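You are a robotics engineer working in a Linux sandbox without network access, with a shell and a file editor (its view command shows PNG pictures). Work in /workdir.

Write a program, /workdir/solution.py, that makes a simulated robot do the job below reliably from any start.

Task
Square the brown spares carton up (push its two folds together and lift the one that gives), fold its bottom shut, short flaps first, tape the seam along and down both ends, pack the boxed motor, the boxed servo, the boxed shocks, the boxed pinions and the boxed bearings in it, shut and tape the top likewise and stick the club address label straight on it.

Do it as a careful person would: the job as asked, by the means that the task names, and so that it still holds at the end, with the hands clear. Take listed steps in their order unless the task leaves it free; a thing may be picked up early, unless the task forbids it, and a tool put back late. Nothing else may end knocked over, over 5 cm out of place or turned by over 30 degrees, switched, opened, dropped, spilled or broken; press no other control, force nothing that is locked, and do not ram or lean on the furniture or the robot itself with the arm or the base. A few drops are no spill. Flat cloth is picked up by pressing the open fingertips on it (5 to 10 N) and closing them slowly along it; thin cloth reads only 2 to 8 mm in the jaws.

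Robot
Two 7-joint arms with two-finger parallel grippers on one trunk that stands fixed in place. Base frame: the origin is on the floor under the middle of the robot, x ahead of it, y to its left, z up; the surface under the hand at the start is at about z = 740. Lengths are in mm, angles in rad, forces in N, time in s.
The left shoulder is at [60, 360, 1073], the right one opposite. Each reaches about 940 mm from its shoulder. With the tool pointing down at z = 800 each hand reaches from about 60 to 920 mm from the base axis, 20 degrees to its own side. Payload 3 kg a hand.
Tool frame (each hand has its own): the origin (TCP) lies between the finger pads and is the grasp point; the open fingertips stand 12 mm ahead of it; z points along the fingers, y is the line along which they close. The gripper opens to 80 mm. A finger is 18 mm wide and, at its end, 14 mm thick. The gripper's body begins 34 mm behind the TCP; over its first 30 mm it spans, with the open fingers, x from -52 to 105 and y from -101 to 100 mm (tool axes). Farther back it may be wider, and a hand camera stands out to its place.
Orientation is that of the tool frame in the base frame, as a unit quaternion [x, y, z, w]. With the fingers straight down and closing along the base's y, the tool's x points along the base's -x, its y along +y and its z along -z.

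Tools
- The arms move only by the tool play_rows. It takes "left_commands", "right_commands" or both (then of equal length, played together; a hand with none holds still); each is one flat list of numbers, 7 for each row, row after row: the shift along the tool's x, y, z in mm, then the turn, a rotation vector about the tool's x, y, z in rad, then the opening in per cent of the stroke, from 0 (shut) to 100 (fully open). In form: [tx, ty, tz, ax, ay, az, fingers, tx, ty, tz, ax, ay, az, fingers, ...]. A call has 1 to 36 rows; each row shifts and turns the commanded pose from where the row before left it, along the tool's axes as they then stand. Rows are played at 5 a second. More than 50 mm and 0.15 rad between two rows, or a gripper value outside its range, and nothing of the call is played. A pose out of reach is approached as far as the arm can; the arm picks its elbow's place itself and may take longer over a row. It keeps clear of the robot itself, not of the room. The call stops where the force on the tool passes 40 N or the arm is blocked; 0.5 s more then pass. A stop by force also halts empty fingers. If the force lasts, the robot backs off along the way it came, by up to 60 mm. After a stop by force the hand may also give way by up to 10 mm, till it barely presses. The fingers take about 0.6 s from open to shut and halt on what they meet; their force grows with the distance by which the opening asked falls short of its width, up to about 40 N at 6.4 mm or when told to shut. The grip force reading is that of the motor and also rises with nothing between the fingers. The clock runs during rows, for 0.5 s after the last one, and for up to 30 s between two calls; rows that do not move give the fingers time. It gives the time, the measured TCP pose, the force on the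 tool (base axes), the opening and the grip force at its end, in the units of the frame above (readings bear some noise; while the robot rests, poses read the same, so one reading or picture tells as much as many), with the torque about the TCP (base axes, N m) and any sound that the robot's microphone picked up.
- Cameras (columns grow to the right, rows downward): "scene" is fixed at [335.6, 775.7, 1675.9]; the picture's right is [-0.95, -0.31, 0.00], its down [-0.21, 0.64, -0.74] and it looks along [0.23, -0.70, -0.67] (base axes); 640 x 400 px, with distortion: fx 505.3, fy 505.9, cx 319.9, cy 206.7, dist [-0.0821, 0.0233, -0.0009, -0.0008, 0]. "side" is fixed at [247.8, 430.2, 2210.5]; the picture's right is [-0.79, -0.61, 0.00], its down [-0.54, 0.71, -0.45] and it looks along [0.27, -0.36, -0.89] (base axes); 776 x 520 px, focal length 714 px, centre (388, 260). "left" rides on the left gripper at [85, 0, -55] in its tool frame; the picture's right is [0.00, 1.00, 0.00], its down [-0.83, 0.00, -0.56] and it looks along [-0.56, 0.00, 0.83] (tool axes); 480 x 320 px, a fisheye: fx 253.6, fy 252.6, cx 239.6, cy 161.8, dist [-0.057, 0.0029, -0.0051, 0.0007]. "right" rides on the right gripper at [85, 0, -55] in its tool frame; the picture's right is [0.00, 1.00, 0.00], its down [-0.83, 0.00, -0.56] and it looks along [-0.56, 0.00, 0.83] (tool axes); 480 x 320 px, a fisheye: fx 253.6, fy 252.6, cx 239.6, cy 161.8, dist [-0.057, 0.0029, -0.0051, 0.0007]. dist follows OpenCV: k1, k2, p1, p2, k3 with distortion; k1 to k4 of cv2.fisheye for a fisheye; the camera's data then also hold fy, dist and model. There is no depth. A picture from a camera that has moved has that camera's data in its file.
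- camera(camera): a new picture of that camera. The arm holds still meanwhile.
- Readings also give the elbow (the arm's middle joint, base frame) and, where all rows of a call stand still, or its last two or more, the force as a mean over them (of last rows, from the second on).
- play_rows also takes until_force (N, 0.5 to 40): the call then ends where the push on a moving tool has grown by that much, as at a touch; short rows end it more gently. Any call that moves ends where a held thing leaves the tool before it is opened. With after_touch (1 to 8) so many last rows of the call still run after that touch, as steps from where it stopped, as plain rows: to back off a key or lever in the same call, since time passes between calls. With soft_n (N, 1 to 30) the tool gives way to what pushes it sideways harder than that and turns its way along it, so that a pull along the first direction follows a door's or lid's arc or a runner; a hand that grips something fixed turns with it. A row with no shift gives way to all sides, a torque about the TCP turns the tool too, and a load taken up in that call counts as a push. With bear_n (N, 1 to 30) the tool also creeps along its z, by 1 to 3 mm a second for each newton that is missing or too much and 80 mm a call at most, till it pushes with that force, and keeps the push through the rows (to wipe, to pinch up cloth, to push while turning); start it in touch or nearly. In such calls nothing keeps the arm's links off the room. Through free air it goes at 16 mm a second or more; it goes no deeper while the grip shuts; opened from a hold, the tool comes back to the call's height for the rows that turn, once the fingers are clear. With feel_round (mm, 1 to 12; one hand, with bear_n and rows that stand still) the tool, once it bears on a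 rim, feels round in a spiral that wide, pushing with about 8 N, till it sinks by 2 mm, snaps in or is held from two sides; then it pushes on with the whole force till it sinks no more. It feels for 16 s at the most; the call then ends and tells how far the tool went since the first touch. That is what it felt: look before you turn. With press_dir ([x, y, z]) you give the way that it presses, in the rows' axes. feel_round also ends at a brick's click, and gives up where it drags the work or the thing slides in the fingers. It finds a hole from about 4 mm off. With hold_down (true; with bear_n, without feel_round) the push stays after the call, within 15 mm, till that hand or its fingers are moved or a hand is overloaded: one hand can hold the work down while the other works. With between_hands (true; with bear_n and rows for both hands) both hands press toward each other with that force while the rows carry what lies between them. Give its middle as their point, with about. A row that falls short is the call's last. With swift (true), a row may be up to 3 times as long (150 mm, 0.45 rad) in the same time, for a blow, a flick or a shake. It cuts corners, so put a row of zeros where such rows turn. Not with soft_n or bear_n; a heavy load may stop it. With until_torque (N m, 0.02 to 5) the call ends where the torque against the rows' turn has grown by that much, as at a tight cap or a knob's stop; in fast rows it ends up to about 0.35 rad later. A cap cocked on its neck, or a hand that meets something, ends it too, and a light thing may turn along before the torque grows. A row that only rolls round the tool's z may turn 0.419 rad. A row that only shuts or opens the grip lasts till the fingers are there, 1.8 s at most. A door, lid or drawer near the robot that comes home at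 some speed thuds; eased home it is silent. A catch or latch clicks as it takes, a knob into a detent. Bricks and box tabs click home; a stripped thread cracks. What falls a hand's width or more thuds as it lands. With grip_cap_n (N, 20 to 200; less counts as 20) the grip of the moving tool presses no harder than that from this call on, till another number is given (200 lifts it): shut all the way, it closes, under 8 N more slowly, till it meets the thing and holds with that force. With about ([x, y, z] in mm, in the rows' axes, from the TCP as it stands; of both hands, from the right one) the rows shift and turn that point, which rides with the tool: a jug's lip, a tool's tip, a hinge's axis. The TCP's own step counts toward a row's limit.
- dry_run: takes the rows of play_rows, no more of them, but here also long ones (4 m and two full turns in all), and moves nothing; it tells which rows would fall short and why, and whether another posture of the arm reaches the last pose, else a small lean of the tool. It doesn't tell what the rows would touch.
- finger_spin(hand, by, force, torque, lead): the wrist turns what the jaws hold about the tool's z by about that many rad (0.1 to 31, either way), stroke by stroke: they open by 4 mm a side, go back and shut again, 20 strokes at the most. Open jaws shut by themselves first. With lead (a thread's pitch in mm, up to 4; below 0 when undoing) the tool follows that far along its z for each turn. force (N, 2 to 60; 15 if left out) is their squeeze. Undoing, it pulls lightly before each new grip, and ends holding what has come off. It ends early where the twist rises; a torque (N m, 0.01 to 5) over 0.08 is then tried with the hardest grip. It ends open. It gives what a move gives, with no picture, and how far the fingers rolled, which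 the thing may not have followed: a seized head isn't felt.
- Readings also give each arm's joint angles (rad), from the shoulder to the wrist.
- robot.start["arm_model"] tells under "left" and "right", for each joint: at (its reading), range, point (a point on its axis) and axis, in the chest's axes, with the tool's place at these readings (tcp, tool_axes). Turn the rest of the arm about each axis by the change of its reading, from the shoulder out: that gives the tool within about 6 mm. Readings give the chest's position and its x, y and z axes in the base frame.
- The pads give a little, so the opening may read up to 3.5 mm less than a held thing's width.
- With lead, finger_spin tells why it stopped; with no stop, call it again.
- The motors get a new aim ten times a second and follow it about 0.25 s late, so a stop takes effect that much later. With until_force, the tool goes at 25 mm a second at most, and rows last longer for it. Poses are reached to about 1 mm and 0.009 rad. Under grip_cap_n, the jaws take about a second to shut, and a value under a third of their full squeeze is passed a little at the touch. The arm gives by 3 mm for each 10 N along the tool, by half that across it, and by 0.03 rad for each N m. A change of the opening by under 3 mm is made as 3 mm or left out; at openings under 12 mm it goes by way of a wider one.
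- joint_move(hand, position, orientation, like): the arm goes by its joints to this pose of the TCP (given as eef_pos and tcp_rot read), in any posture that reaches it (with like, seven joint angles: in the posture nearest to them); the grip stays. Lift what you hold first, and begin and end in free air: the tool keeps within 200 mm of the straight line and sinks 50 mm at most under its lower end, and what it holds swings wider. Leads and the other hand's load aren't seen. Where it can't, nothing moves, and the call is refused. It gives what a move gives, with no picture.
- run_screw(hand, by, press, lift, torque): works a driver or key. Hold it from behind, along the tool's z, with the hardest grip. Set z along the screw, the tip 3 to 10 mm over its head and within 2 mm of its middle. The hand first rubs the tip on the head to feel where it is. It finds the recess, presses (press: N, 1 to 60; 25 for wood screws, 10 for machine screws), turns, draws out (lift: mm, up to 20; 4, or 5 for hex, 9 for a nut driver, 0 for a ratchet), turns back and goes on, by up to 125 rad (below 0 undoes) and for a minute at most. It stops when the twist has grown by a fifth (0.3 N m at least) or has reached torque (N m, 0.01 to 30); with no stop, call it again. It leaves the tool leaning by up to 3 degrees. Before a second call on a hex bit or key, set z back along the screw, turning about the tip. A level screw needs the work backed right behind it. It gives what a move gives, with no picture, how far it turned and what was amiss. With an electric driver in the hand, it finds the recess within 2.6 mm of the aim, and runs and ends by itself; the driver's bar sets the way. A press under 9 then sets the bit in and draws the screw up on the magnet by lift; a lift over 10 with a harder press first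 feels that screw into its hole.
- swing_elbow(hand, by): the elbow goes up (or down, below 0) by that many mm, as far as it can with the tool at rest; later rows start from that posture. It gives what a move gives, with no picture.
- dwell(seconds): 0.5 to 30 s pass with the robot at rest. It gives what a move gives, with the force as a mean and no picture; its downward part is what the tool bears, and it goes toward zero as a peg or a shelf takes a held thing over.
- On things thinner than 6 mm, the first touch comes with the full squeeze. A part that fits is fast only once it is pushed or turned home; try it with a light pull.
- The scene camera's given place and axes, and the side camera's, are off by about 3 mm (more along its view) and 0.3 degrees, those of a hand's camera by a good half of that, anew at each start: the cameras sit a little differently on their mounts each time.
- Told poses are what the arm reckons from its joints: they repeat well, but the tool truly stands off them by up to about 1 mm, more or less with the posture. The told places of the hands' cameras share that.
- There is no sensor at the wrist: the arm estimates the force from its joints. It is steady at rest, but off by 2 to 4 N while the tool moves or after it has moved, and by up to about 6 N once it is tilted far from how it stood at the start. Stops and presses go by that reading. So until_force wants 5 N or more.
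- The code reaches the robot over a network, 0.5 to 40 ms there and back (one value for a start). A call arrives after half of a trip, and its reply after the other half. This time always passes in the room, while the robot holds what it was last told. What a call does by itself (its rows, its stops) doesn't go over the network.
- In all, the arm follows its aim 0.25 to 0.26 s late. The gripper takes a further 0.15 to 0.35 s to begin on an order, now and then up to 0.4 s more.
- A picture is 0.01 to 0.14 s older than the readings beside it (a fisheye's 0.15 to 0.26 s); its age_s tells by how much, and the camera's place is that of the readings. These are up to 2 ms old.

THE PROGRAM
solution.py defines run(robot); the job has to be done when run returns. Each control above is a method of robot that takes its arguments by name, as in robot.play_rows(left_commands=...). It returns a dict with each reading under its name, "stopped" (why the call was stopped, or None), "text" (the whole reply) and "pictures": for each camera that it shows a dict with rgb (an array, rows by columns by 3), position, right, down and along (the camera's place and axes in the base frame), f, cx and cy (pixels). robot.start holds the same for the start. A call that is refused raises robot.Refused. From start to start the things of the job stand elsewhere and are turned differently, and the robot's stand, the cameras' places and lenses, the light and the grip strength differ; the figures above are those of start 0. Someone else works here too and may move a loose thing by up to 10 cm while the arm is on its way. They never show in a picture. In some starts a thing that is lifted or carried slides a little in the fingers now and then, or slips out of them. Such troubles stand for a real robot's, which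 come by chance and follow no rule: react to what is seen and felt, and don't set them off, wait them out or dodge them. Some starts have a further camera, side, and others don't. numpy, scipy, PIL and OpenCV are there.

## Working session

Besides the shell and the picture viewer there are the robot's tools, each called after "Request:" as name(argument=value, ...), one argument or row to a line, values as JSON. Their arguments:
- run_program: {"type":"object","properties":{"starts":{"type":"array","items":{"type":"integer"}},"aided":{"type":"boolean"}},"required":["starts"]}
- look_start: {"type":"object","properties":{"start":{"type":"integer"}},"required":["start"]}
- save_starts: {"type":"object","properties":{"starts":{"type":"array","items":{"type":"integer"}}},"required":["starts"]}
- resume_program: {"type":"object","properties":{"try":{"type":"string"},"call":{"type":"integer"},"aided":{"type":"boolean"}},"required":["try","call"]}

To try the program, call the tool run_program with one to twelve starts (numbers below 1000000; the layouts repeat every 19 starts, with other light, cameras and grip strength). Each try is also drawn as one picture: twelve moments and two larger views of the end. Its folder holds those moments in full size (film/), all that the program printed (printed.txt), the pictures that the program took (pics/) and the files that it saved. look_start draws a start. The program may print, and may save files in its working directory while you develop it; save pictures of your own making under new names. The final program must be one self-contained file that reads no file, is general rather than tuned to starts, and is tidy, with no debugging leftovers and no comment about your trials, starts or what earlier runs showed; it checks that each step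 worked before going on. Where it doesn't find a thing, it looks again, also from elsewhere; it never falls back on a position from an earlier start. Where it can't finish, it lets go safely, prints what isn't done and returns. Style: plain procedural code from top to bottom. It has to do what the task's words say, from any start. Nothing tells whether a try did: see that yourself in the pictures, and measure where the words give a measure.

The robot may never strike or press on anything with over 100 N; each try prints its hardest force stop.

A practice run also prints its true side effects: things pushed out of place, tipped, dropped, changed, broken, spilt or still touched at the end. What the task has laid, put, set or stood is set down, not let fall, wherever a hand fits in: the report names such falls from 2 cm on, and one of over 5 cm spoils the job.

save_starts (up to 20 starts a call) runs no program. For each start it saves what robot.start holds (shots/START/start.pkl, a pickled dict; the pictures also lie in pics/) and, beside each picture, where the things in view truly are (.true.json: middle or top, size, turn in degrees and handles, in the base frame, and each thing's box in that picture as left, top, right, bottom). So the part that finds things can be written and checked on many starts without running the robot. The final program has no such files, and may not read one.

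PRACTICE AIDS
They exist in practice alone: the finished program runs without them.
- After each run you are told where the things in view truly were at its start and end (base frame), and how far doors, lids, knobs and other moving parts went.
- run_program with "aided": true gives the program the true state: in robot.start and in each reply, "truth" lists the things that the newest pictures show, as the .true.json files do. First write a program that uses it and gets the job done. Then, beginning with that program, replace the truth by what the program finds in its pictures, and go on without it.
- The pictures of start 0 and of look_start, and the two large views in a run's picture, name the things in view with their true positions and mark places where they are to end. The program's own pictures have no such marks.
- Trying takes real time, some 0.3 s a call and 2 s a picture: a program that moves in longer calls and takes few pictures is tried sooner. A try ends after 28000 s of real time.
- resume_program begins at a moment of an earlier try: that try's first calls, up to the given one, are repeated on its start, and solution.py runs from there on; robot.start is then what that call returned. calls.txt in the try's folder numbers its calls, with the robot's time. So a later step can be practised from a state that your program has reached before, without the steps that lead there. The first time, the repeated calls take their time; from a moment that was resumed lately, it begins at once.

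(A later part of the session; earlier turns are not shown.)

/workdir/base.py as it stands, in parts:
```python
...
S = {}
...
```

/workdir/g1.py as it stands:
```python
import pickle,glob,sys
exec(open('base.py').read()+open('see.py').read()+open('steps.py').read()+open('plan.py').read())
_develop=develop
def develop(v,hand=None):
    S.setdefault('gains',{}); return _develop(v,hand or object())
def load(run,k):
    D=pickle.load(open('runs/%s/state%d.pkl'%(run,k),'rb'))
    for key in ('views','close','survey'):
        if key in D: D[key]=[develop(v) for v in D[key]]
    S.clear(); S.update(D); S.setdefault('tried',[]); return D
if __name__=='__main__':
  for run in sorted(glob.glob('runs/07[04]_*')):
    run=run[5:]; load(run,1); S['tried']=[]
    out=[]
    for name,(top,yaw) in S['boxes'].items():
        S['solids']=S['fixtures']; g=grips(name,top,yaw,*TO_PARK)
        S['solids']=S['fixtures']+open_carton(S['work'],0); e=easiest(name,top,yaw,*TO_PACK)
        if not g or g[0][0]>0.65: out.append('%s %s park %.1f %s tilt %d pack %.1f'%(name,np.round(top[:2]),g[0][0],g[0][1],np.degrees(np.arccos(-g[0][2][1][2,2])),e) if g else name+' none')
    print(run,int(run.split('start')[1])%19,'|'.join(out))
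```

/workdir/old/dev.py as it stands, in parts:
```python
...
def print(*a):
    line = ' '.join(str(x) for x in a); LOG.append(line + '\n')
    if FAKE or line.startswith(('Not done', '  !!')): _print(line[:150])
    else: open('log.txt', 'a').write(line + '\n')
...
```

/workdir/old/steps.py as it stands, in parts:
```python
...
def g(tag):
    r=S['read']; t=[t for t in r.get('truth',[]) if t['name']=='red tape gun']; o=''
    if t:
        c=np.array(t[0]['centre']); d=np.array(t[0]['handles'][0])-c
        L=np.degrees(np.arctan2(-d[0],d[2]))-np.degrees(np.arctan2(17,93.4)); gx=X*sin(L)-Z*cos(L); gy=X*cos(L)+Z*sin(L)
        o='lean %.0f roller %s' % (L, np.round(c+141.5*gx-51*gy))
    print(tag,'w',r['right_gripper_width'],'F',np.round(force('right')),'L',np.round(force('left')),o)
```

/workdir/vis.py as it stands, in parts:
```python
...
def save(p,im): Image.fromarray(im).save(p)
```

Request:
save_starts(
  starts=[5000,5001,5002,5003,5004,5005,5006,5007,5008,5009,5010,5011,5012,5013,5014,5015,5016,5017,5018,5019],
)

```text
shots/5000: start.pkl, pics/000_scene.true.json, pics/000_right.true.json, pics/000_left.true.json, pics/000_side.true.json
shots/5001: start.pkl, pics/000_scene.true.json, pics/000_right.true.json, pics/000_left.true.json, pics/000_side.true.json
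shots/5002: start.pkl, pics/000_scene.true.json, pics/000_right.true.json, pics/000_left.true.json, pics/000_side.true.json
shots/5003: start.pkl, pics/000_scene.true.json, pics/000_right.true.json, pics/000_left.true.json, pics/000_side.true.json
shots/5004: start.pkl, pics/000_scene.true.json, pics/000_right.true.json, pics/000_left.true.json, pics/000_side.true.json
shots/5005: start.pkl, pics/000_scene.true.json, pics/000_right.true.json, pics/000_left.true.json, pics/000_side.true.json
shots/5006: start.pkl, pics/000_scene.true.json, pics/000_right.true.json, pics/000_left.true.json, pics/000_side.true.json
shots/5007: start.pkl, pics/000_scene.true.json, pics/000_right.true.json, pics/000_left.true.json, pics/000_side.true.json
shots/5008: start.pkl, pics/000_scene.true.json, pics/000_right.true.json, pics/000_left.true.json, pics/000_side.true.json
shots/5009: start.pkl, pics/000_scene.true.json, pics/000_right.true.json, pics/000_left.true.json, pics/000_side.true.json
shots/5010: start.pkl, pics/000_scene.true.json, pics/000_right.true.json, pics/000_left.true.json, pics/000_side.true.json
shots/5011: start.pkl, pics/000_scene.true.json, pics/000_right.true.json, pics/000_left.true.json, pics/000_side.true.json
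shots/5012: start.pkl, pics/000_scene.true.json, pics/000_right.true.json, pics/000_left.true.json, pics/000_side.true.json
shots/5013: start.pkl, pics/000_scene.true.json, pics/000_right.true.json, pics/000_left.true.json, pics/000_side.true.json
shots/5014: start.pkl, pics/000_scene.true.json, pics/000_right.true.json, pics/000_left.true.json, pics/000_side.true.json
shots/5015: start.pkl, pics/000_scene.true.json, pics/000_right.true.json, pics/000_left.true.json, pics/000_side.true.json
shots/5016: start.pkl, pics/000_scene.true.json, pics/000_right.true.json, pics/000_left.true.json, pics/000_side.true.json
shots/5017: start.pkl, pics/000_scene.true.json, pics/000_right.true.json, pics/000_left.true.json, pics/000_side.true.json
shots/5018: start.pkl, pics/000_scene.true.json, pics/000_right.true.json, pics/000_left.true.json, pics/000_side.true.json
shots/5019: start.pkl, pics/000_scene.true.json, pics/000_right.true.json, pics/000_left.true.json, pics/000_side.true.json
```

Request:
save_starts(
  starts=[5020,5021,5022,5023,5024,5025,5026,5027,5028,5029,5030,5031,5032,5033,5034,5035,5036,5037,5038,5039],
)

```text
shots/5020: start.pkl, pics/000_scene.true.json, pics/000_right.true.json, pics/000_left.true.json, pics/000_side.true.json
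shots/5021: start.pkl, pics/000_scene.true.json, pics/000_right.true.json, pics/000_left.true.json, pics/000_side.true.json
shots/5022: start.pkl, pics/000_scene.true.json, pics/000_right.true.json, pics/000_left.true.json, pics/000_side.true.json
shots/5023: start.pkl, pics/000_scene.true.json, pics/000_right.true.json, pics/000_left.true.json, pics/000_side.true.json
shots/5024: start.pkl, pics/000_scene.true.json, pics/000_right.true.json, pics/000_left.true.json, pics/000_side.true.json
shots/5025: start.pkl, pics/000_scene.true.json, pics/000_right.true.json, pics/000_left.true.json, pics/000_side.true.json
shots/5026: start.pkl, pics/000_scene.true.json, pics/000_right.true.json, pics/000_left.true.json, pics/000_side.true.json
shots/5027: start.pkl, pics/000_scene.true.json, pics/000_right.true.json, pics/000_left.true.json, pics/000_side.true.json
shots/5028: start.pkl, pics/000_scene.true.json, pics/000_right.true.json, pics/000_left.true.json, pics/000_side.true.json
shots/5029: start.pkl, pics/000_scene.true.json, pics/000_right.true.json, pics/000_left.true.json, pics/000_side.true.json
shots/5030: start.pkl, pics/000_scene.true.json, pics/000_right.true.json, pics/000_left.true.json, pics/000_side.true.json
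shots/5031: start.pkl, pics/000_scene.true.json, pics/000_right.true.json, pics/000_left.true.json, pics/000_side.true.json
shots/5032: start.pkl, pics/000_scene.true.json, pics/000_right.true.json, pics/000_left.true.json, pics/000_side.true.json
shots/5033: start.pkl, pics/000_scene.true.json, pics/000_right.true.json, pics/000_left.true.json, pics/000_side.true.json
shots/5034: start.pkl, pics/000_scene.true.json, pics/000_right.true.json, pics/000_left.true.json, pics/000_side.true.json
shots/5035: start.pkl, pics/000_scene.true.json, pics/000_right.true.json, pics/000_left.true.json, pics/000_side.true.json
shots/5036: start.pkl, pics/000_scene.true.json, pics/000_right.true.json, pics/000_left.true.json, pics/000_side.true.json
shots/5037: start.pkl, pics/000_scene.true.json, pics/000_right.true.json, pics/000_left.true.json, pics/000_side.true.json
shots/5038: start.pkl, pics/000_scene.true.json, pics/000_right.true.json, pics/000_left.true.json, pics/000_side.true.json
shots/5039: start.pkl, pics/000_scene.true.json, pics/000_right.true.json, pics/000_left.true.json, pics/000_side.true.json
```

Request:
save_starts(
  starts=[5040,5041,5042,5043,5044,5045,5046,5047,5048,5049,5050,5051,5052,5053,5054,5055,5056,5057,5058,5059],
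)

```text
shots/5040: start.pkl, pics/000_scene.true.json, pics/000_right.true.json, pics/000_left.true.json, pics/000_side.true.json
shots/5041: start.pkl, pics/000_scene.true.json, pics/000_right.true.json, pics/000_left.true.json, pics/000_side.true.json
shots/5042: start.pkl, pics/000_scene.true.json, pics/000_right.true.json, pics/000_left.true.json, pics/000_side.true.json
shots/5043: start.pkl, pics/000_scene.true.json, pics/000_right.true.json, pics/000_left.true.json, pics/000_side.true.json
shots/5044: start.pkl, pics/000_scene.true.json, pics/000_right.true.json, pics/000_left.true.json, pics/000_side.true.json
shots/5045: start.pkl, pics/000_scene.true.json, pics/000_right.true.json, pics/000_left.true.json, pics/000_side.true.json
shots/5046: start.pkl, pics/000_scene.true.json, pics/000_right.true.json, pics/000_left.true.json, pics/000_side.true.json
shots/5047: start.pkl, pics/000_scene.true.json, pics/000_right.true.json, pics/000_left.true.json, pics/000_side.true.json
shots/5048: start.pkl, pics/000_scene.true.json, pics/000_right.true.json, pics/000_left.true.json, pics/000_side.true.json
shots/5049: start.pkl, pics/000_scene.true.json, pics/000_right.true.json, pics/000_left.true.json, pics/000_side.true.json
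shots/5050: start.pkl, pics/000_scene.true.json, pics/000_right.true.json, pics/000_left.true.json, pics/000_side.true.json
shots/5051: start.pkl, pics/000_scene.true.json, pics/000_right.true.json, pics/000_left.true.json, pics/000_side.true.json
shots/5052: start.pkl, pics/000_scene.true.json, pics/000_right.true.json, pics/000_left.true.json, pics/000_side.true.json
shots/5053: start.pkl, pics/000_scene.true.json, pics/000_right.true.json, pics/000_left.true.json, pics/000_side.true.json
shots/5054: start.pkl, pics/000_scene.true.json, pics/000_right.true.json, pics/000_left.true.json, pics/000_side.true.json
shots/5055: start.pkl, pics/000_scene.true.json, pics/000_right.true.json, pics/000_left.true.json, pics/000_side.true.json
shots/5056: start.pkl, pics/000_scene.true.json, pics/000_right.true.json, pics/000_left.true.json, pics/000_side.true.json
shots/5057: start.pkl, pics/000_scene.true.json, pics/000_right.true.json, pics/000_left.true.json, pics/000_side.true.json
shots/5058: start.pkl, pics/000_scene.true.json, pics/000_right.true.json, pics/000_left.true.json, pics/000_side.true.json
shots/5059: start.pkl, pics/000_scene.true.json, pics/000_right.true.json, pics/000_left.true.json, pics/000_side.true.json
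```

```bash
cd /workdir && cat > h8.py <<'E'
from g1 import *
from PIL import Image, ImageDraw
R=[]
for d in sorted(glob.glob('shots/5???')+glob.glob('runs/09[0129]_*')+glob.glob('runs/10[12]_*')):
    for hand in ('left','right'):
        try: im=np.array(Image.open(d+'/pics/000_%s.png'%hand).convert('RGB'))
        except FileNotFoundError: continue
        S['gains']={}; v=develop(dict(rgb=im,cx=239.6,cy=161.8),'h'); g=S['gains'].get('h',np.ones(3))
        w=v['wood']>0.5; val=im.max(2)
        R.append((d,hand,g[0],g[2],np.median(val[w]),(val[w]>250).mean(),w.mean(),im))
print(len(R))
picks=[]
for key,name in ((lambda r:r[2]/r[3],'warm'),(lambda r:-r[2]/r[3],'cool'),(lambda r:r[2]*r[3],'magenta'),(lambda r:-r[2]*r[3],'green'),(lambda r:r[4],'dark'),(lambda r:-r[5],'bright')):
    s=sorted(R,key=key)[:4]; picks+=s; print(name,[(r[0].split('/')[1],r[1][0],round(float(r[2]),2),round(float(r[3]),2),int(r[4]),round(float(r[5]),2)) for r in s])
W=Image.new('RGB',(1440,960))
for i,r in enumerate(picks):
    im=Image.fromarray(r[-1]).resize((240,160)); ImageDraw.Draw(im).text((2,2),r[0][6:]+r[1][0],fill=(255,255,0)); W.paste(im,(240*(i//4),160*(i%4)))
W.crop((0,0,1440,640)).save('v/a.png')
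E
python3 h8.py
```

```text
240
warm [('099_start196', 'r', 0.85, 1.2, 172, 0.04), ('102_start219', 'l', 0.88, 1.1, 148, 0.02), ('5049', 'r', 0.89, 1.1, 184, 0.14), ('5015', 'l', 0.92, 1.1, 99, 0.0)]
cool [('5034', 'r', 1.12, 0.97, 166, 0.0), ('5019', 'l', 1.1, 0.97, 218, 0.0), ('092_start201', 'l', 1.06, 0.94, 158, 0.0), ('101_start212', 'l', 1.07, 0.96, 176, 0.0)]
magenta [('5041', 'l', 0.98, 0.99, 179, 0.0), ('092_start201', 'r', 1.02, 0.95, 161, 0.0), ('5049', 'r', 0.89, 1.1, 184, 0.14), ('5041', 'r', 0.97, 1.0, 132, 0.01)]
green [('5006', 'r', 1.13, 1.01, 135, 0.0), ('5058', 'l', 1.03, 1.09, 131, 0.0), ('5023', 'r', 1.06, 1.06, 119, 0.0), ('101_start214', 'r', 1.0, 1.12, 141, 0.0)]
dark [('099_start191', 'l', 1.03, 1.05, 83, 0.0), ('099_start197', 'l', 1.03, 1.02, 83, 0.0), ('091_start188', 'l', 0.99, 1.07, 87, 0.0), ('5047', 'l', 1.04, 0.98, 92, 0.0)]
bright [('5025', 'l', 1.02, 1.05, 215, 0.3), ('099_start196', 'l', 1.02, 1.03, 214, 0.3), ('092_start198', 'l', 1.04, 1.02, 201, 0.26), ('091_start187', 'l', 0.97, 1.07, 166, 0.22)]
```

View /workdir/v/a.png

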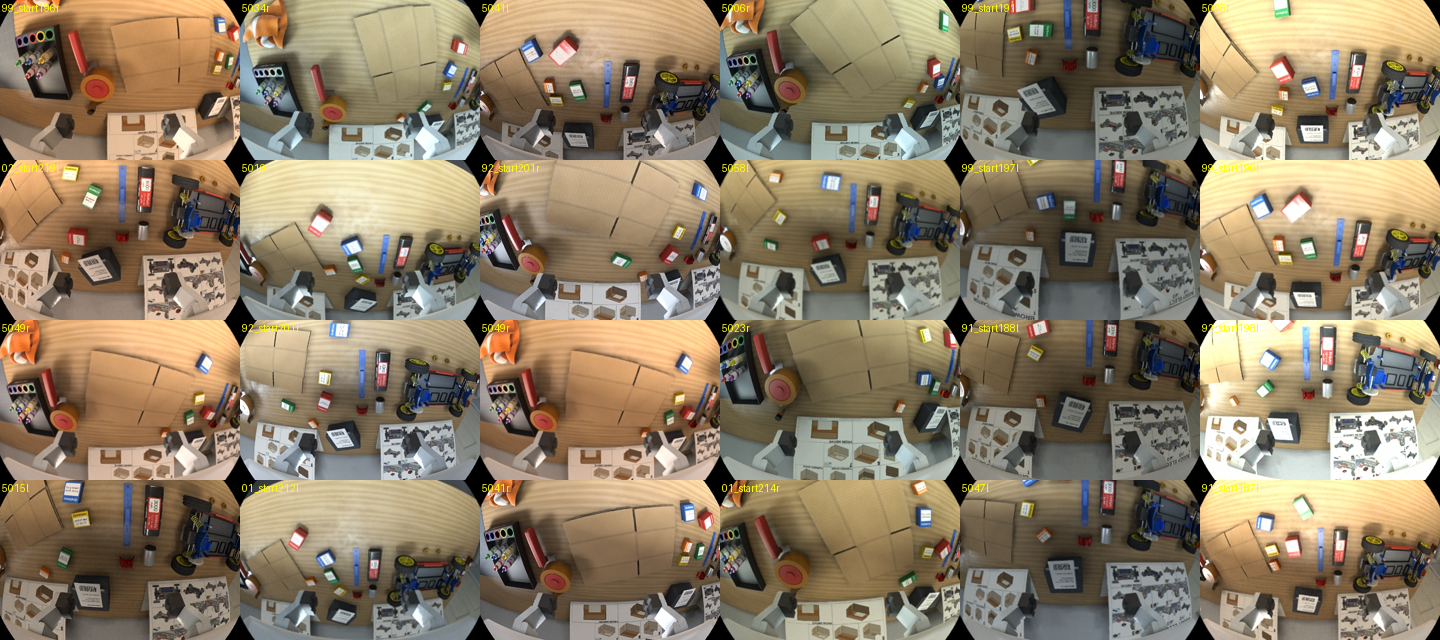

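```bash
cd /workdir && cat base.py see.py steps.py plan.py > solution.py && python3 -m py_compile solution.py; mkdir -p old/v103 && cp base.py see.py steps.py plan.py dev.py old/v103/
```

```text
(no output)
```

Request:
run_program(
  starts=[219,5034,5006,5019,5025,5049],
  aided=false,
)

```text
start 219: the program ran to its end; ended at 1251 s after 659 calls; force stops 0; side effects: boxed servo was let fall 2 cm into its place; picture: runs/106_start219/film.png
truly, at the start (base frame, mm): brown spares carton middle [553.0, -124.0, 742.0], turned -63.0 degrees; boxed motor middle [727.0, 60.0, 760.0], turned 171.0 degrees; brown spares carton inside top [514.0, -144.0, 813.0], turned -63.0 degrees; boxed servo middle [440.0, 106.0, 753.0], turned -46.0 degrees; boxed shocks middle [598.0, 118.0, 751.0], turned 62.0 degrees; boxed pinions middle [520.0, 60.0, 750.0], turned 74.0 degrees; boxed bearings middle [832.0, -16.0, 752.0], turned 159.0 degrees; club address label middle [824.0, 118.0, 815.0], turned -69.0 degrees; red tape gun middle [614.0, -438.0, 769.0], turned 10.0 degrees; brown spares carton back bottom flap middle [541.0, -288.0, 751.0], turned to 0.0 degrees (shut 90.0, open 0.0); brown spares carton right bottom flap middle [558.0, -313.0, 744.0], turned to -0.0 degrees (shut 90.0, open 0.0); blue battery strap middle [598.0, 205.0, 747.0], turned 0.0 degrees; long stick pack middle [578.0, 269.0, 752.0], turned 0.0 degrees; rear left buggy wheel middle [533.0, 365.0, 802.0], turned to -0.0 degrees (shut 0.0, open 360.0); brown spares carton back wall middle [618.0, -248.0, 751.0], turned to 178.0 degrees (shut 90.0, open 0.0); red finned motor clamp middle [732.0, 207.0, 757.0], turned -90.0 degrees
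truly, at the end (base frame, mm): brown spares carton middle [557.0, -190.0, 792.0], turned 176.0 degrees; boxed motor middle [558.0, -155.0, 765.0], turned -93.0 degrees; brown spares carton inside top [561.0, -118.0, 748.0], turned 176.0 degrees; boxed servo middle [560.0, -97.0, 756.0], turned -94.0 degrees; boxed shocks middle [561.0, -98.0, 780.0], turned -94.0 degrees; boxed pinions middle [559.0, -150.0, 795.0], turned 180.0 degrees; boxed bearings middle [557.0, -104.0, 803.0], turned -4.0 degrees; club address label middle [561.0, -92.0, 845.0], turned -94.0 degrees; rear left buggy wheel middle [533.0, 365.0, 802.0], turned to 3.9 degrees (shut 0.0, open 360.0); red tape gun middle [620.0, -400.0, 769.0], turned 10.0 degrees; brown spares carton front top flap middle [559.0, -154.0, 843.0], turned to 90.3 degrees (shut 90.0, open 0.0); long stick pack middle [578.0, 269.0, 752.0], turned 0.0 degrees; brown spares carton back top flap middle [557.0, -82.0, 843.0], turned to 90.3 degrees (shut 90.0, open 0.0); blue battery strap middle [598.0, 205.0, 747.0], turned 0.0 degrees; yellow capped oil middle [586.0, -582.0, 791.0], turned -90.0 degrees; brown spares carton back wall middle [560.0, -46.0, 792.0], turned to 92.7 degrees (shut 90.0, open 0.0)
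truly, parts that move: brown spares carton back bottom flap turns from 90 (shut) to 0 (open) degrees: 0 at the start, -92.9 to 90.3 on the way, 90 at the end; brown spares carton right bottom flap turns from 90 (shut) to 0 (open) degrees: -0 at the start, -0 to 146.2 on the way, 89.7 at the end; rear left buggy wheel turns from 0 (shut) to 360 (open) degrees: -0 at the start, -0 to 11.2 on the way, 3.9 at the end; brown spares carton back wall turns from 90 (shut) to 0 (open) degrees: 178 at the start, 46.8 to 178 on the way, 92.7 at the end; rear right buggy wheel turns from 0 (shut) to 360 (open) degrees: -0 at the start, -0 to -0 on the way, 0 at the end; brown spares carton left top flap turns from 90 (shut) to 0 (open) degrees: 0 at the start, -82.5 to 145.8 on the way, 90 at the end; brown spares carton front top flap turns from 90 (shut) to 0 (open) degrees: 0 at the start, -121.5 to 90.4 on the way, 90.3 at the end; brown spares carton back top flap turns from 90 (shut) to 0 (open) degrees: 0 at the start, -119.5 to 90.3 on the way, 90.3 at the end

start 5034: the program ran to its end; ended at 1164 s after 625 calls; force stops 0; side effects: boxed servo was let fall 4 cm into its place; boxed shocks was let fall 2 cm into its place; picture: runs/106_start5034/film.png
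truly, at the start (base frame, mm): boxed motor middle [468.0, 131.0, 760.0], turned 0.0 degrees; brown spares carton inside top [603.0, -23.0, 813.0], turned -163.0 degrees; boxed servo middle [573.0, 121.0, 753.0], turned -104.0 degrees; boxed shocks middle [772.0, 62.0, 751.0], turned -119.0 degrees; boxed pinions middle [649.0, 137.0, 750.0], turned 96.0 degrees; boxed bearings middle [832.0, -40.0, 752.0], turned 56.0 degrees; club address label middle [871.0, 142.0, 815.0], turned -91.0 degrees; blue battery strap middle [648.0, 255.0, 747.0], turned 0.0 degrees; long stick pack middle [628.0, 319.0, 752.0], turned 0.0 degrees; rear left buggy wheel middle [583.0, 415.0, 802.0], turned to -0.0 degrees (shut 0.0, open 360.0); brown spares carton back top flap middle [507.0, -189.0, 751.0], turned to 0.0 degrees (shut 90.0, open 0.0); silver buggy motor middle [762.0, 321.0, 758.0], turned 0.0 degrees; brown spares carton back wall middle [482.0, -106.0, 751.0], turned to 178.0 degrees (shut 90.0, open 0.0); red finned motor clamp middle [782.0, 257.0, 757.0], turned -90.0 degrees; brown spares carton left bottom flap middle [621.0, 22.0, 748.0], turned to 0.0 degrees (shut 90.0, open 0.0); brown spares carton front bottom flap middle [591.0, 17.0, 742.0], turned to 0.0 degrees (shut 90.0, open 0.0)
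truly, at the end (base frame, mm): brown spares carton middle [553.0, -138.0, 792.0], turned 179.0 degrees; boxed motor middle [553.0, -106.0, 767.0], turned 89.0 degrees; brown spares carton inside top [555.0, -66.0, 748.0], turned 179.0 degrees; boxed servo middle [554.0, -52.0, 756.0], turned -91.0 degrees; boxed shocks middle [555.0, -53.0, 780.0], turned 88.0 degrees; boxed pinions middle [554.0, -106.0, 797.0], turned 179.0 degrees; boxed bearings middle [554.0, -48.0, 803.0], turned 0.0 degrees; club address label middle [553.0, -41.0, 845.0], turned -91.0 degrees; brown spares carton back top flap middle [553.0, -30.0, 843.0], turned to 90.3 degrees (shut 90.0, open 0.0); brown spares carton front top flap middle [554.0, -102.0, 843.0], turned to 90.2 degrees (shut 90.0, open 0.0); brown spares carton back wall middle [553.0, 6.0, 792.0], turned to 91.5 degrees (shut 90.0, open 0.0); brown spares carton right top flap middle [487.0, -64.0, 839.0], turned to 89.9 degrees (shut 90.0, open 0.0); long stick pack middle [628.0, 319.0, 752.0], turned 0.0 degrees; blue battery strap middle [648.0, 255.0, 747.0], turned 0.0 degrees; yellow capped oil middle [636.0, -532.0, 791.0], turned -90.0 degrees; orange towel middle [407.0, -559.0, 760.0], its own corners [[422.0, -566.0, 743.0], [497.0, -494.0, 743.0], [444.0, -485.0, 775.0], [430.0, -713.0, 759.0]], 29% lying open
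truly, parts that move: rear left buggy wheel turns from 0 (shut) to 360 (open) degrees: -0 at the start, -0 to -0 on the way, -0 at the end; brown spares carton back top flap turns from 90 (shut) to 0 (open) degrees: 0 at the start, -124.6 to 90.4 on the way, 90.3 at the end; brown spares carton back wall turns from 90 (shut) to 0 (open) degrees: 178 at the start, 46.6 to 178 on the way, 91.5 at the end; brown spares carton left bottom flap turns from 90 (shut) to 0 (open) degrees: 0 at the start, 0 to 145 on the way, 89.7 at the end; brown spares carton front bottom flap turns from 90 (shut) to 0 (open) degrees: 0 at the start, -92.7 to 90.4 on the way, 90 at the end; brown spares carton front top flap turns from 90 (shut) to 0 (open) degrees: 0 at the start, -118.2 to 90.3 on the way, 90.2 at the end; brown spares carton back bottom flap turns from 90 (shut) to 0 (open) degrees: 0 at the start, -93 to 90.4 on the way, 90 at the end; brown spares carton left top flap turns from 90 (shut) to 0 (open) degrees: 0 at the start, -84.4 to 148.2 on the way, 89.9 at the end

start 5006: the program ran to its end; ended at 1136 s after 594 calls; force stops 0; side effects: boxed motor was let fall 2 cm into its place; picture: runs/106_start5006/film.png
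truly, at the start (base frame, mm): brown spares carton middle [613.0, -239.0, 742.0], turned -145.0 degrees; boxed motor middle [610.0, 8.0, 760.0], turned -67.0 degrees; brown spares carton inside top [588.0, -202.0, 813.0], turned -145.0 degrees; boxed servo middle [677.0, 86.0, 753.0], turned -75.0 degrees; boxed shocks middle [428.0, 19.0, 751.0], turned -86.0 degrees; boxed pinions middle [787.0, -48.0, 750.0], turned 72.0 degrees; boxed bearings middle [703.0, -5.0, 752.0], turned 173.0 degrees; club address label middle [849.0, 87.0, 815.0], turned -89.0 degrees; brown spares carton back wall middle [498.0, -318.0, 751.0], turned to 178.0 degrees (shut 90.0, open 0.0); brown spares carton back top flap middle [547.0, -390.0, 751.0], turned to 0.0 degrees (shut 90.0, open 0.0); brown spares carton right wall middle [473.0, -336.0, 744.0], turned to 2.0 degrees (shut 90.0, open 0.0); brown spares carton right top flap middle [520.0, -403.0, 744.0], turned to -0.0 degrees (shut 90.0, open 0.0); rear left buggy wheel middle [583.0, 315.0, 802.0], turned to -0.0 degrees (shut 0.0, open 360.0); brown spares carton back bottom flap middle [449.0, -247.0, 751.0], turned to 0.0 degrees (shut 90.0, open 0.0); long stick pack middle [628.0, 219.0, 752.0], turned 0.0 degrees; blue battery strap middle [648.0, 155.0, 747.0], turned 0.0 degrees
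truly, at the end (base frame, mm): brown spares carton middle [550.0, -241.0, 792.0], turned 176.0 degrees; boxed motor middle [552.0, -208.0, 765.0], turned -94.0 degrees; brown spares carton inside top [555.0, -170.0, 748.0], turned 176.0 degrees; boxed servo middle [554.0, -151.0, 757.0], turned -94.0 degrees; boxed shocks middle [554.0, -154.0, 781.0], turned -94.0 degrees; boxed pinions middle [553.0, -204.0, 795.0], turned 177.0 degrees; boxed bearings middle [407.0, 240.0, 756.0], turned 90.0 degrees; club address label middle [849.0, 87.0, 815.0], turned -89.0 degrees; brown spares carton front top flap middle [547.0, -275.0, 855.0], turned to -70.2 degrees (shut 90.0, open 0.0); brown spares carton back top flap middle [559.0, -64.0, 854.0], turned to -72.5 degrees (shut 90.0, open 0.0); rear left buggy wheel middle [583.0, 315.0, 802.0], turned to -0.0 degrees (shut 0.0, open 360.0); brown spares carton right top flap middle [425.0, -162.0, 863.0], turned to -49.1 degrees (shut 90.0, open 0.0); red tape gun middle [648.0, -468.0, 769.0], turned 2.0 degrees; brown spares carton back wall middle [557.0, -98.0, 792.0], turned to 91.2 degrees (shut 90.0, open 0.0); long stick pack middle [628.0, 219.0, 752.0], turned 0.0 degrees; yellow capped oil middle [636.0, -632.0, 791.0], turned -90.0 degrees
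truly, parts that move: brown spares carton back wall turns from 90 (shut) to 0 (open) degrees: 178 at the start, 45.6 to 178 on the way, 91.2 at the end; brown spares carton back top flap turns from 90 (shut) to 0 (open) degrees: 0 at the start, -122.1 to 0.9 on the way, -72.5 at the end; brown spares carton right wall turns from 90 (shut) to 0 (open) degrees: 2 at the start, 2 to 134.4 on the way, 88.8 at the end; brown spares carton right top flap turns from 90 (shut) to 0 (open) degrees: -0 at the start, -84.7 to -0 on the way, -49.1 at the end; rear left buggy wheel turns from 0 (shut) to 360 (open) degrees: -0 at the start, -0 to -0 on the way, -0 at the end; brown spares carton back bottom flap turns from 90 (shut) to 0 (open) degrees: 0 at the start, -92.9 to 90.3 on the way, 90 at the end; rear right buggy wheel turns from 0 (shut) to 360 (open) degrees: -0 at the start, -0 to -0 on the way, -0 at the end; brown spares carton left bottom flap turns from 90 (shut) to 0 (open) degrees: 0 at the start, 0 to 142.4 on the way, 89.8 at the end
Stopped: the boxed bearings is not to be seen. Not done: pack the boxes, fold the top, tape the top, stick the label on.

start 5019: the program ran to its end; ended at 1712 s after 857 calls; force stops 0; side effects: boxed servo was let fall 4 cm into its place; boxed shocks was let fall 2 cm into its place; picture: runs/106_start5019/film.png
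truly, at the start (base frame, mm): brown spares carton middle [704.0, -37.0, 742.0], turned -72.0 degrees; boxed motor middle [558.0, 111.0, 760.0], turned -130.0 degrees; brown spares carton inside top [662.0, -51.0, 813.0], turned -72.0 degrees; boxed servo middle [643.0, 198.0, 753.0], turned -155.0 degrees; boxed shocks middle [727.0, 207.0, 751.0], turned -70.0 degrees; boxed pinions middle [810.0, 234.0, 750.0], turned -40.0 degrees; boxed bearings middle [758.0, 112.0, 752.0], turned 106.0 degrees; club address label middle [931.0, 237.0, 815.0], turned -117.0 degrees; brown spares carton back bottom flap middle [665.0, -197.0, 751.0], turned to 0.0 degrees (shut 90.0, open 0.0); brown spares carton front bottom flap middle [622.0, -64.0, 742.0], turned to 0.0 degrees (shut 90.0, open 0.0); brown spares carton left bottom flap middle [616.0, -34.0, 748.0], turned to 0.0 degrees (shut 90.0, open 0.0); brown spares carton back wall middle [747.0, -170.0, 751.0], turned to 178.0 degrees (shut 90.0, open 0.0); blue battery strap middle [698.0, 305.0, 747.0], turned 0.0 degrees; rear left buggy wheel middle [633.0, 465.0, 802.0], turned to -0.0 degrees (shut 0.0, open 360.0); long stick pack middle [678.0, 369.0, 752.0], turned 0.0 degrees; brown spares carton left wall middle [695.0, -9.0, 748.0], turned to 2.0 degrees (shut 90.0, open 0.0)
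truly, at the end (base frame, mm): brown spares carton middle [549.0, -146.0, 792.0], turned 178.0 degrees; boxed motor middle [550.0, -112.0, 765.0], turned -93.0 degrees; brown spares carton inside top [552.0, -75.0, 748.0], turned 178.0 degrees; boxed servo middle [548.0, -56.0, 756.0], turned 88.0 degrees; boxed shocks middle [547.0, -59.0, 780.0], turned -92.0 degrees; boxed pinions middle [549.0, -110.0, 795.0], turned 178.0 degrees; boxed bearings middle [547.0, -58.0, 803.0], turned 178.0 degrees; club address label middle [549.0, -48.0, 845.0], turned -92.0 degrees; brown spares carton front top flap middle [550.0, -111.0, 843.0], turned to 90.3 degrees (shut 90.0, open 0.0); orange towel middle [457.0, -509.0, 760.0], its own corners [[472.0, -516.0, 743.0], [547.0, -444.0, 743.0], [494.0, -435.0, 775.0], [480.0, -663.0, 759.0]], 29% lying open; brown spares carton back top flap middle [549.0, -38.0, 843.0], turned to 90.3 degrees (shut 90.0, open 0.0); brown spares carton back wall middle [550.0, -3.0, 792.0], turned to 92.0 degrees (shut 90.0, open 0.0); brown spares carton right top flap middle [483.0, -71.0, 839.0], turned to 90.9 degrees (shut 90.0, open 0.0); yellow capped oil middle [686.0, -482.0, 791.0], turned -90.0 degrees; brown spares carton left top flap middle [616.0, -78.0, 839.0], turned to 90.0 degrees (shut 90.0, open 0.0); rear left buggy wheel middle [633.0, 465.0, 802.0], turned to -0.0 degrees (shut 0.0, open 360.0)
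truly, parts that move: brown spares carton back bottom flap turns from 90 (shut) to 0 (open) degrees: 0 at the start, -94 to 90.4 on the way, 90 at the end; brown spares carton front bottom flap turns from 90 (shut) to 0 (open) degrees: 0 at the start, -94.6 to 90.4 on the way, 90 at the end; brown spares carton left bottom flap turns from 90 (shut) to 0 (open) degrees: 0 at the start, 0 to 148.7 on the way, 89.7 at the end; brown spares carton back wall turns from 90 (shut) to 0 (open) degrees: 178 at the start, 45.3 to 178 on the way, 92 at the end; rear left buggy wheel turns from 0 (shut) to 360 (open) degrees: -0 at the start, -0 to -0 on the way, -0 at the end; brown spares carton left wall turns from 90 (shut) to 0 (open) degrees: 2 at the start, 2 to 134.7 on the way, 88 at the end; brown spares carton left top flap turns from 90 (shut) to 0 (open) degrees: 0 at the start, -84.1 to 146.6 on the way, 90 at the end; brown spares carton back top flap turns from 90 (shut) to 0 (open) degrees: 0 at the start, -120.1 to 90.4 on the way, 90.3 at the end

start 5025: the program ran to its end; ended at 1123 s after 588 calls; force stops 0; side effects: boxed motor was let fall 2 cm into its place; boxed servo was let fall 3 cm into its place; picture: runs/106_start5025/film.png
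truly, at the start (base frame, mm): boxed motor middle [610.0, 8.0, 760.0], turned -67.0 degrees; brown spares carton inside top [588.0, -202.0, 813.0], turned -145.0 degrees; boxed servo middle [677.0, 86.0, 753.0], turned -75.0 degrees; boxed shocks middle [428.0, 19.0, 751.0], turned -86.0 degrees; boxed pinions middle [787.0, -48.0, 750.0], turned 72.0 degrees; boxed bearings middle [703.0, -5.0, 752.0], turned 173.0 degrees; club address label middle [849.0, 87.0, 815.0], turned -89.0 degrees; brown spares carton back top flap middle [547.0, -390.0, 751.0], turned to 0.0 degrees (shut 90.0, open 0.0); brown spares carton back wall middle [498.0, -318.0, 751.0], turned to 178.0 degrees (shut 90.0, open 0.0); brown spares carton front top flap middle [662.0, -310.0, 742.0], turned to 0.0 degrees (shut 90.0, open 0.0); brown spares carton right top flap middle [520.0, -403.0, 744.0], turned to -0.0 degrees (shut 90.0, open 0.0); brown spares carton left top flap middle [685.0, -290.0, 748.0], turned to 0.0 degrees (shut 90.0, open 0.0); brown spares carton right wall middle [473.0, -336.0, 744.0], turned to 2.0 degrees (shut 90.0, open 0.0); brown spares carton left wall middle [638.0, -222.0, 748.0], turned to 2.0 degrees (shut 90.0, open 0.0); brown spares carton back bottom flap middle [449.0, -247.0, 751.0], turned to 0.0 degrees (shut 90.0, open 0.0); blue battery strap middle [648.0, 155.0, 747.0], turned 0.0 degrees
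truly, at the end (base frame, mm): brown spares carton middle [551.0, -241.0, 792.0], turned 176.0 degrees; boxed motor middle [550.0, -207.0, 765.0], turned -95.0 degrees; brown spares carton inside top [556.0, -170.0, 748.0], turned 176.0 degrees; boxed servo middle [552.0, -153.0, 756.0], turned -94.0 degrees; boxed shocks middle [553.0, -148.0, 780.0], turned -95.0 degrees; boxed pinions middle [550.0, -204.0, 795.0], turned -4.0 degrees; boxed bearings middle [552.0, -154.0, 803.0], turned 176.0 degrees; club address label middle [558.0, -143.0, 845.0], turned -94.0 degrees; rear left buggy wheel middle [583.0, 315.0, 802.0], turned to -0.0 degrees (shut 0.0, open 360.0); brown spares carton back top flap middle [553.0, -133.0, 843.0], turned to 90.3 degrees (shut 90.0, open 0.0); brown spares carton front top flap middle [553.0, -206.0, 843.0], turned to 90.3 degrees (shut 90.0, open 0.0); brown spares carton back wall middle [555.0, -98.0, 792.0], turned to 92.7 degrees (shut 90.0, open 0.0); long stick pack middle [628.0, 219.0, 752.0], turned 0.0 degrees; brown spares carton right top flap middle [487.0, -163.0, 839.0], turned to 90.4 degrees (shut 90.0, open 0.0); red tape gun middle [657.0, -474.0, 769.0], turned 6.0 degrees; blue battery strap middle [648.0, 155.0, 747.0], turned 0.0 degrees
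truly, parts that move: brown spares carton back top flap turns from 90 (shut) to 0 (open) degrees: 0 at the start, -122 to 90.4 on the way, 90.3 at the end; brown spares carton back wall turns from 90 (shut) to 0 (open) degrees: 178 at the start, 45.7 to 178 on the way, 92.7 at the end; brown spares carton front top flap turns from 90 (shut) to 0 (open) degrees: 0 at the start, -121.1 to 90.4 on the way, 90.3 at the end; brown spares carton right top flap turns from 90 (shut) to 0 (open) degrees: -0 at the start, -83.8 to 149.7 on the way, 90.4 at the end; brown spares carton left top flap turns from 90 (shut) to 0 (open) degrees: 0 at the start, -84 to 148.5 on the way, 90 at the end; brown spares carton right wall turns from 90 (shut) to 0 (open) degrees: 2 at the start, 2 to 134.3 on the way, 87.3 at the end; brown spares carton left wall turns from 90 (shut) to 0 (open) degrees: 2 at the start, 2 to 134.3 on the way, 87.3 at the end; brown spares carton back bottom flap turns from 90 (shut) to 0 (open) degrees: 0 at the start, -93 to 90.3 on the way, 90 at the end

start 5049: the program ran to its end; ended at 1212 s after 647 calls; force stops 0; side effects: boxed motor was let fall 2 cm into its place; boxed servo was let fall 4 cm into its place; picture: runs/106_start5049/film.png
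truly, at the start (base frame, mm): brown spares carton middle [596.0, -179.0, 742.0], turned -102.0 degrees; boxed motor middle [651.0, 68.0, 760.0], turned 166.0 degrees; brown spares carton inside top [552.0, -170.0, 813.0], turned -102.0 degrees; boxed servo middle [446.0, -32.0, 753.0], turned -113.0 degrees; boxed shocks middle [681.0, -21.0, 751.0], turned 115.0 degrees; boxed pinions middle [583.0, -11.0, 750.0], turned -76.0 degrees; boxed bearings middle [759.0, -114.0, 752.0], turned 88.0 degrees; club address label middle [806.0, 46.0, 815.0], turned -87.0 degrees; long stick pack middle [578.0, 219.0, 752.0], turned 0.0 degrees; rear left buggy wheel middle [533.0, 315.0, 802.0], turned to -0.0 degrees (shut 0.0, open 360.0); blue battery strap middle [598.0, 155.0, 747.0], turned 0.0 degrees; silver buggy motor middle [712.0, 221.0, 758.0], turned 0.0 degrees; red finned motor clamp middle [732.0, 157.0, 757.0], turned -90.0 degrees; rear right buggy wheel middle [707.0, 315.0, 802.0], turned to -0.0 degrees (shut 0.0, open 360.0); brown spares carton back bottom flap middle [483.0, -298.0, 751.0], turned to 0.0 degrees (shut 90.0, open 0.0); brown spares carton back wall middle [567.0, -316.0, 751.0], turned to 178.0 degrees (shut 90.0, open 0.0)
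truly, at the end (base frame, mm): brown spares carton middle [553.0, -241.0, 792.0], turned 179.0 degrees; boxed motor middle [553.0, -207.0, 765.0], turned 89.0 degrees; brown spares carton inside top [555.0, -170.0, 748.0], turned 179.0 degrees; boxed servo middle [557.0, -153.0, 756.0], turned -92.0 degrees; boxed shocks middle [557.0, -152.0, 780.0], turned 89.0 degrees; boxed pinions middle [552.0, -205.0, 795.0], turned -2.0 degrees; boxed bearings middle [555.0, -153.0, 803.0], turned 178.0 degrees; club address label middle [556.0, -141.0, 845.0], turned -92.0 degrees; rear left buggy wheel middle [533.0, 315.0, 802.0], turned to -0.0 degrees (shut 0.0, open 360.0); brown spares carton front top flap middle [554.0, -206.0, 843.0], turned to 90.3 degrees (shut 90.0, open 0.0); red tape gun middle [626.0, -481.0, 769.0], turned 0.0 degrees; brown spares carton back top flap middle [555.0, -133.0, 843.0], turned to 90.3 degrees (shut 90.0, open 0.0); long stick pack middle [578.0, 219.0, 752.0], turned 0.0 degrees; blue battery strap middle [598.0, 155.0, 747.0], turned 0.0 degrees; yellow capped oil middle [586.0, -632.0, 791.0], turned -90.0 degrees; brown spares carton back wall middle [556.0, -98.0, 792.0], turned to 90.4 degrees (shut 90.0, open 0.0)
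truly, parts that move: rear left buggy wheel turns from 0 (shut) to 360 (open) degrees: -0 at the start, -0 to -0 on the way, -0 at the end; rear right buggy wheel turns from 0 (shut) to 360 (open) degrees: -0 at the start, -0 to -0 on the way, -0 at the end; brown spares carton back bottom flap turns from 90 (shut) to 0 (open) degrees: 0 at the start, -92.1 to 90.3 on the way, 90 at the end; brown spares carton back wall turns from 90 (shut) to 0 (open) degrees: 178 at the start, 45.6 to 178 on the way, 90.4 at the end; brown spares carton back top flap turns from 90 (shut) to 0 (open) degrees: 0 at the start, -120.1 to 90.4 on the way, 90.3 at the end; brown spares carton left wall turns from 90 (shut) to 0 (open) degrees: 2 at the start, 2 to 134.4 on the way, 89.6 at the end; brown spares carton left top flap turns from 90 (shut) to 0 (open) degrees: 0 at the start, -84.8 to 147.9 on the way, 90 at the end; brown spares carton front top flap turns from 90 (shut) to 0 (open) degrees: 0 at the start, -122.2 to 90.4 on the way, 90.3 at the end
```

```bash
cd /workdir; ls runs/106_start5006; tail -30 runs/106_start5006/printed.txt; ls runs/106_start5006/pics | tail -50; wc -l *.py | tail -40
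```

```text
calls.txt
film
film.png
pics
printed.txt
solution.py
Stopped: the boxed bearings is not to be seen. Not done: pack the boxes, fold the top, tape the top, stick the label on.
587_left.json
587_left.png
588_right.json
588_right.png
592_left.json
592_left.png
593_right.json
593_right.png
596_left.json
596_left.png
597_right.json
597_right.png
600_left.json
600_left.png
601_right.json
601_right.png
604_left.json
604_left.png
605_right.json
605_right.png
611_left.json
611_left.png
612_right.json
612_right.png
617_left.json
617_left.png
622_left.json
622_left.png
623_right.json
623_right.png
627_left.json
627_left.png
628_right.json
628_right.png
631_left.json
631_left.png
632_right.json
632_right.png
635_left.json
635_left.png
636_right.json
636_right.png
639_left.json
639_left.png
640_right.json
640_right.png
643_left.json
643_left.png
644_right.json
644_right.png
     7 h4.py
    11 h5.py
    18 h6.py
     4 h7.py
    18 h8.py
    45 ik.py
    12 kin.py
    10 last.py
    13 mont.py
    98 newfit.py
    21 ov.py
    21 p1.py
     5 p2.py
   581 plan.py
     8 pv.py
    11 pw.py
    12 rips.py
   298 see.py
   274 seeA.py
   274 seeB.py
   275 seeC.py
   207 see_old.py
    17 sf.py
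    27 sim.py
  1559 solution.py
   418 steps.py
    23 sweep.py
     8 t.py
     4 t1.py
    10 t2.py
    21 t3.py
     9 t4.py
    18 t5.py
    29 t6.py
     7 t7.py
    16 things.py
    10 tv.py
    43 vis.py
    14 x_peel.py
  5603 total
```

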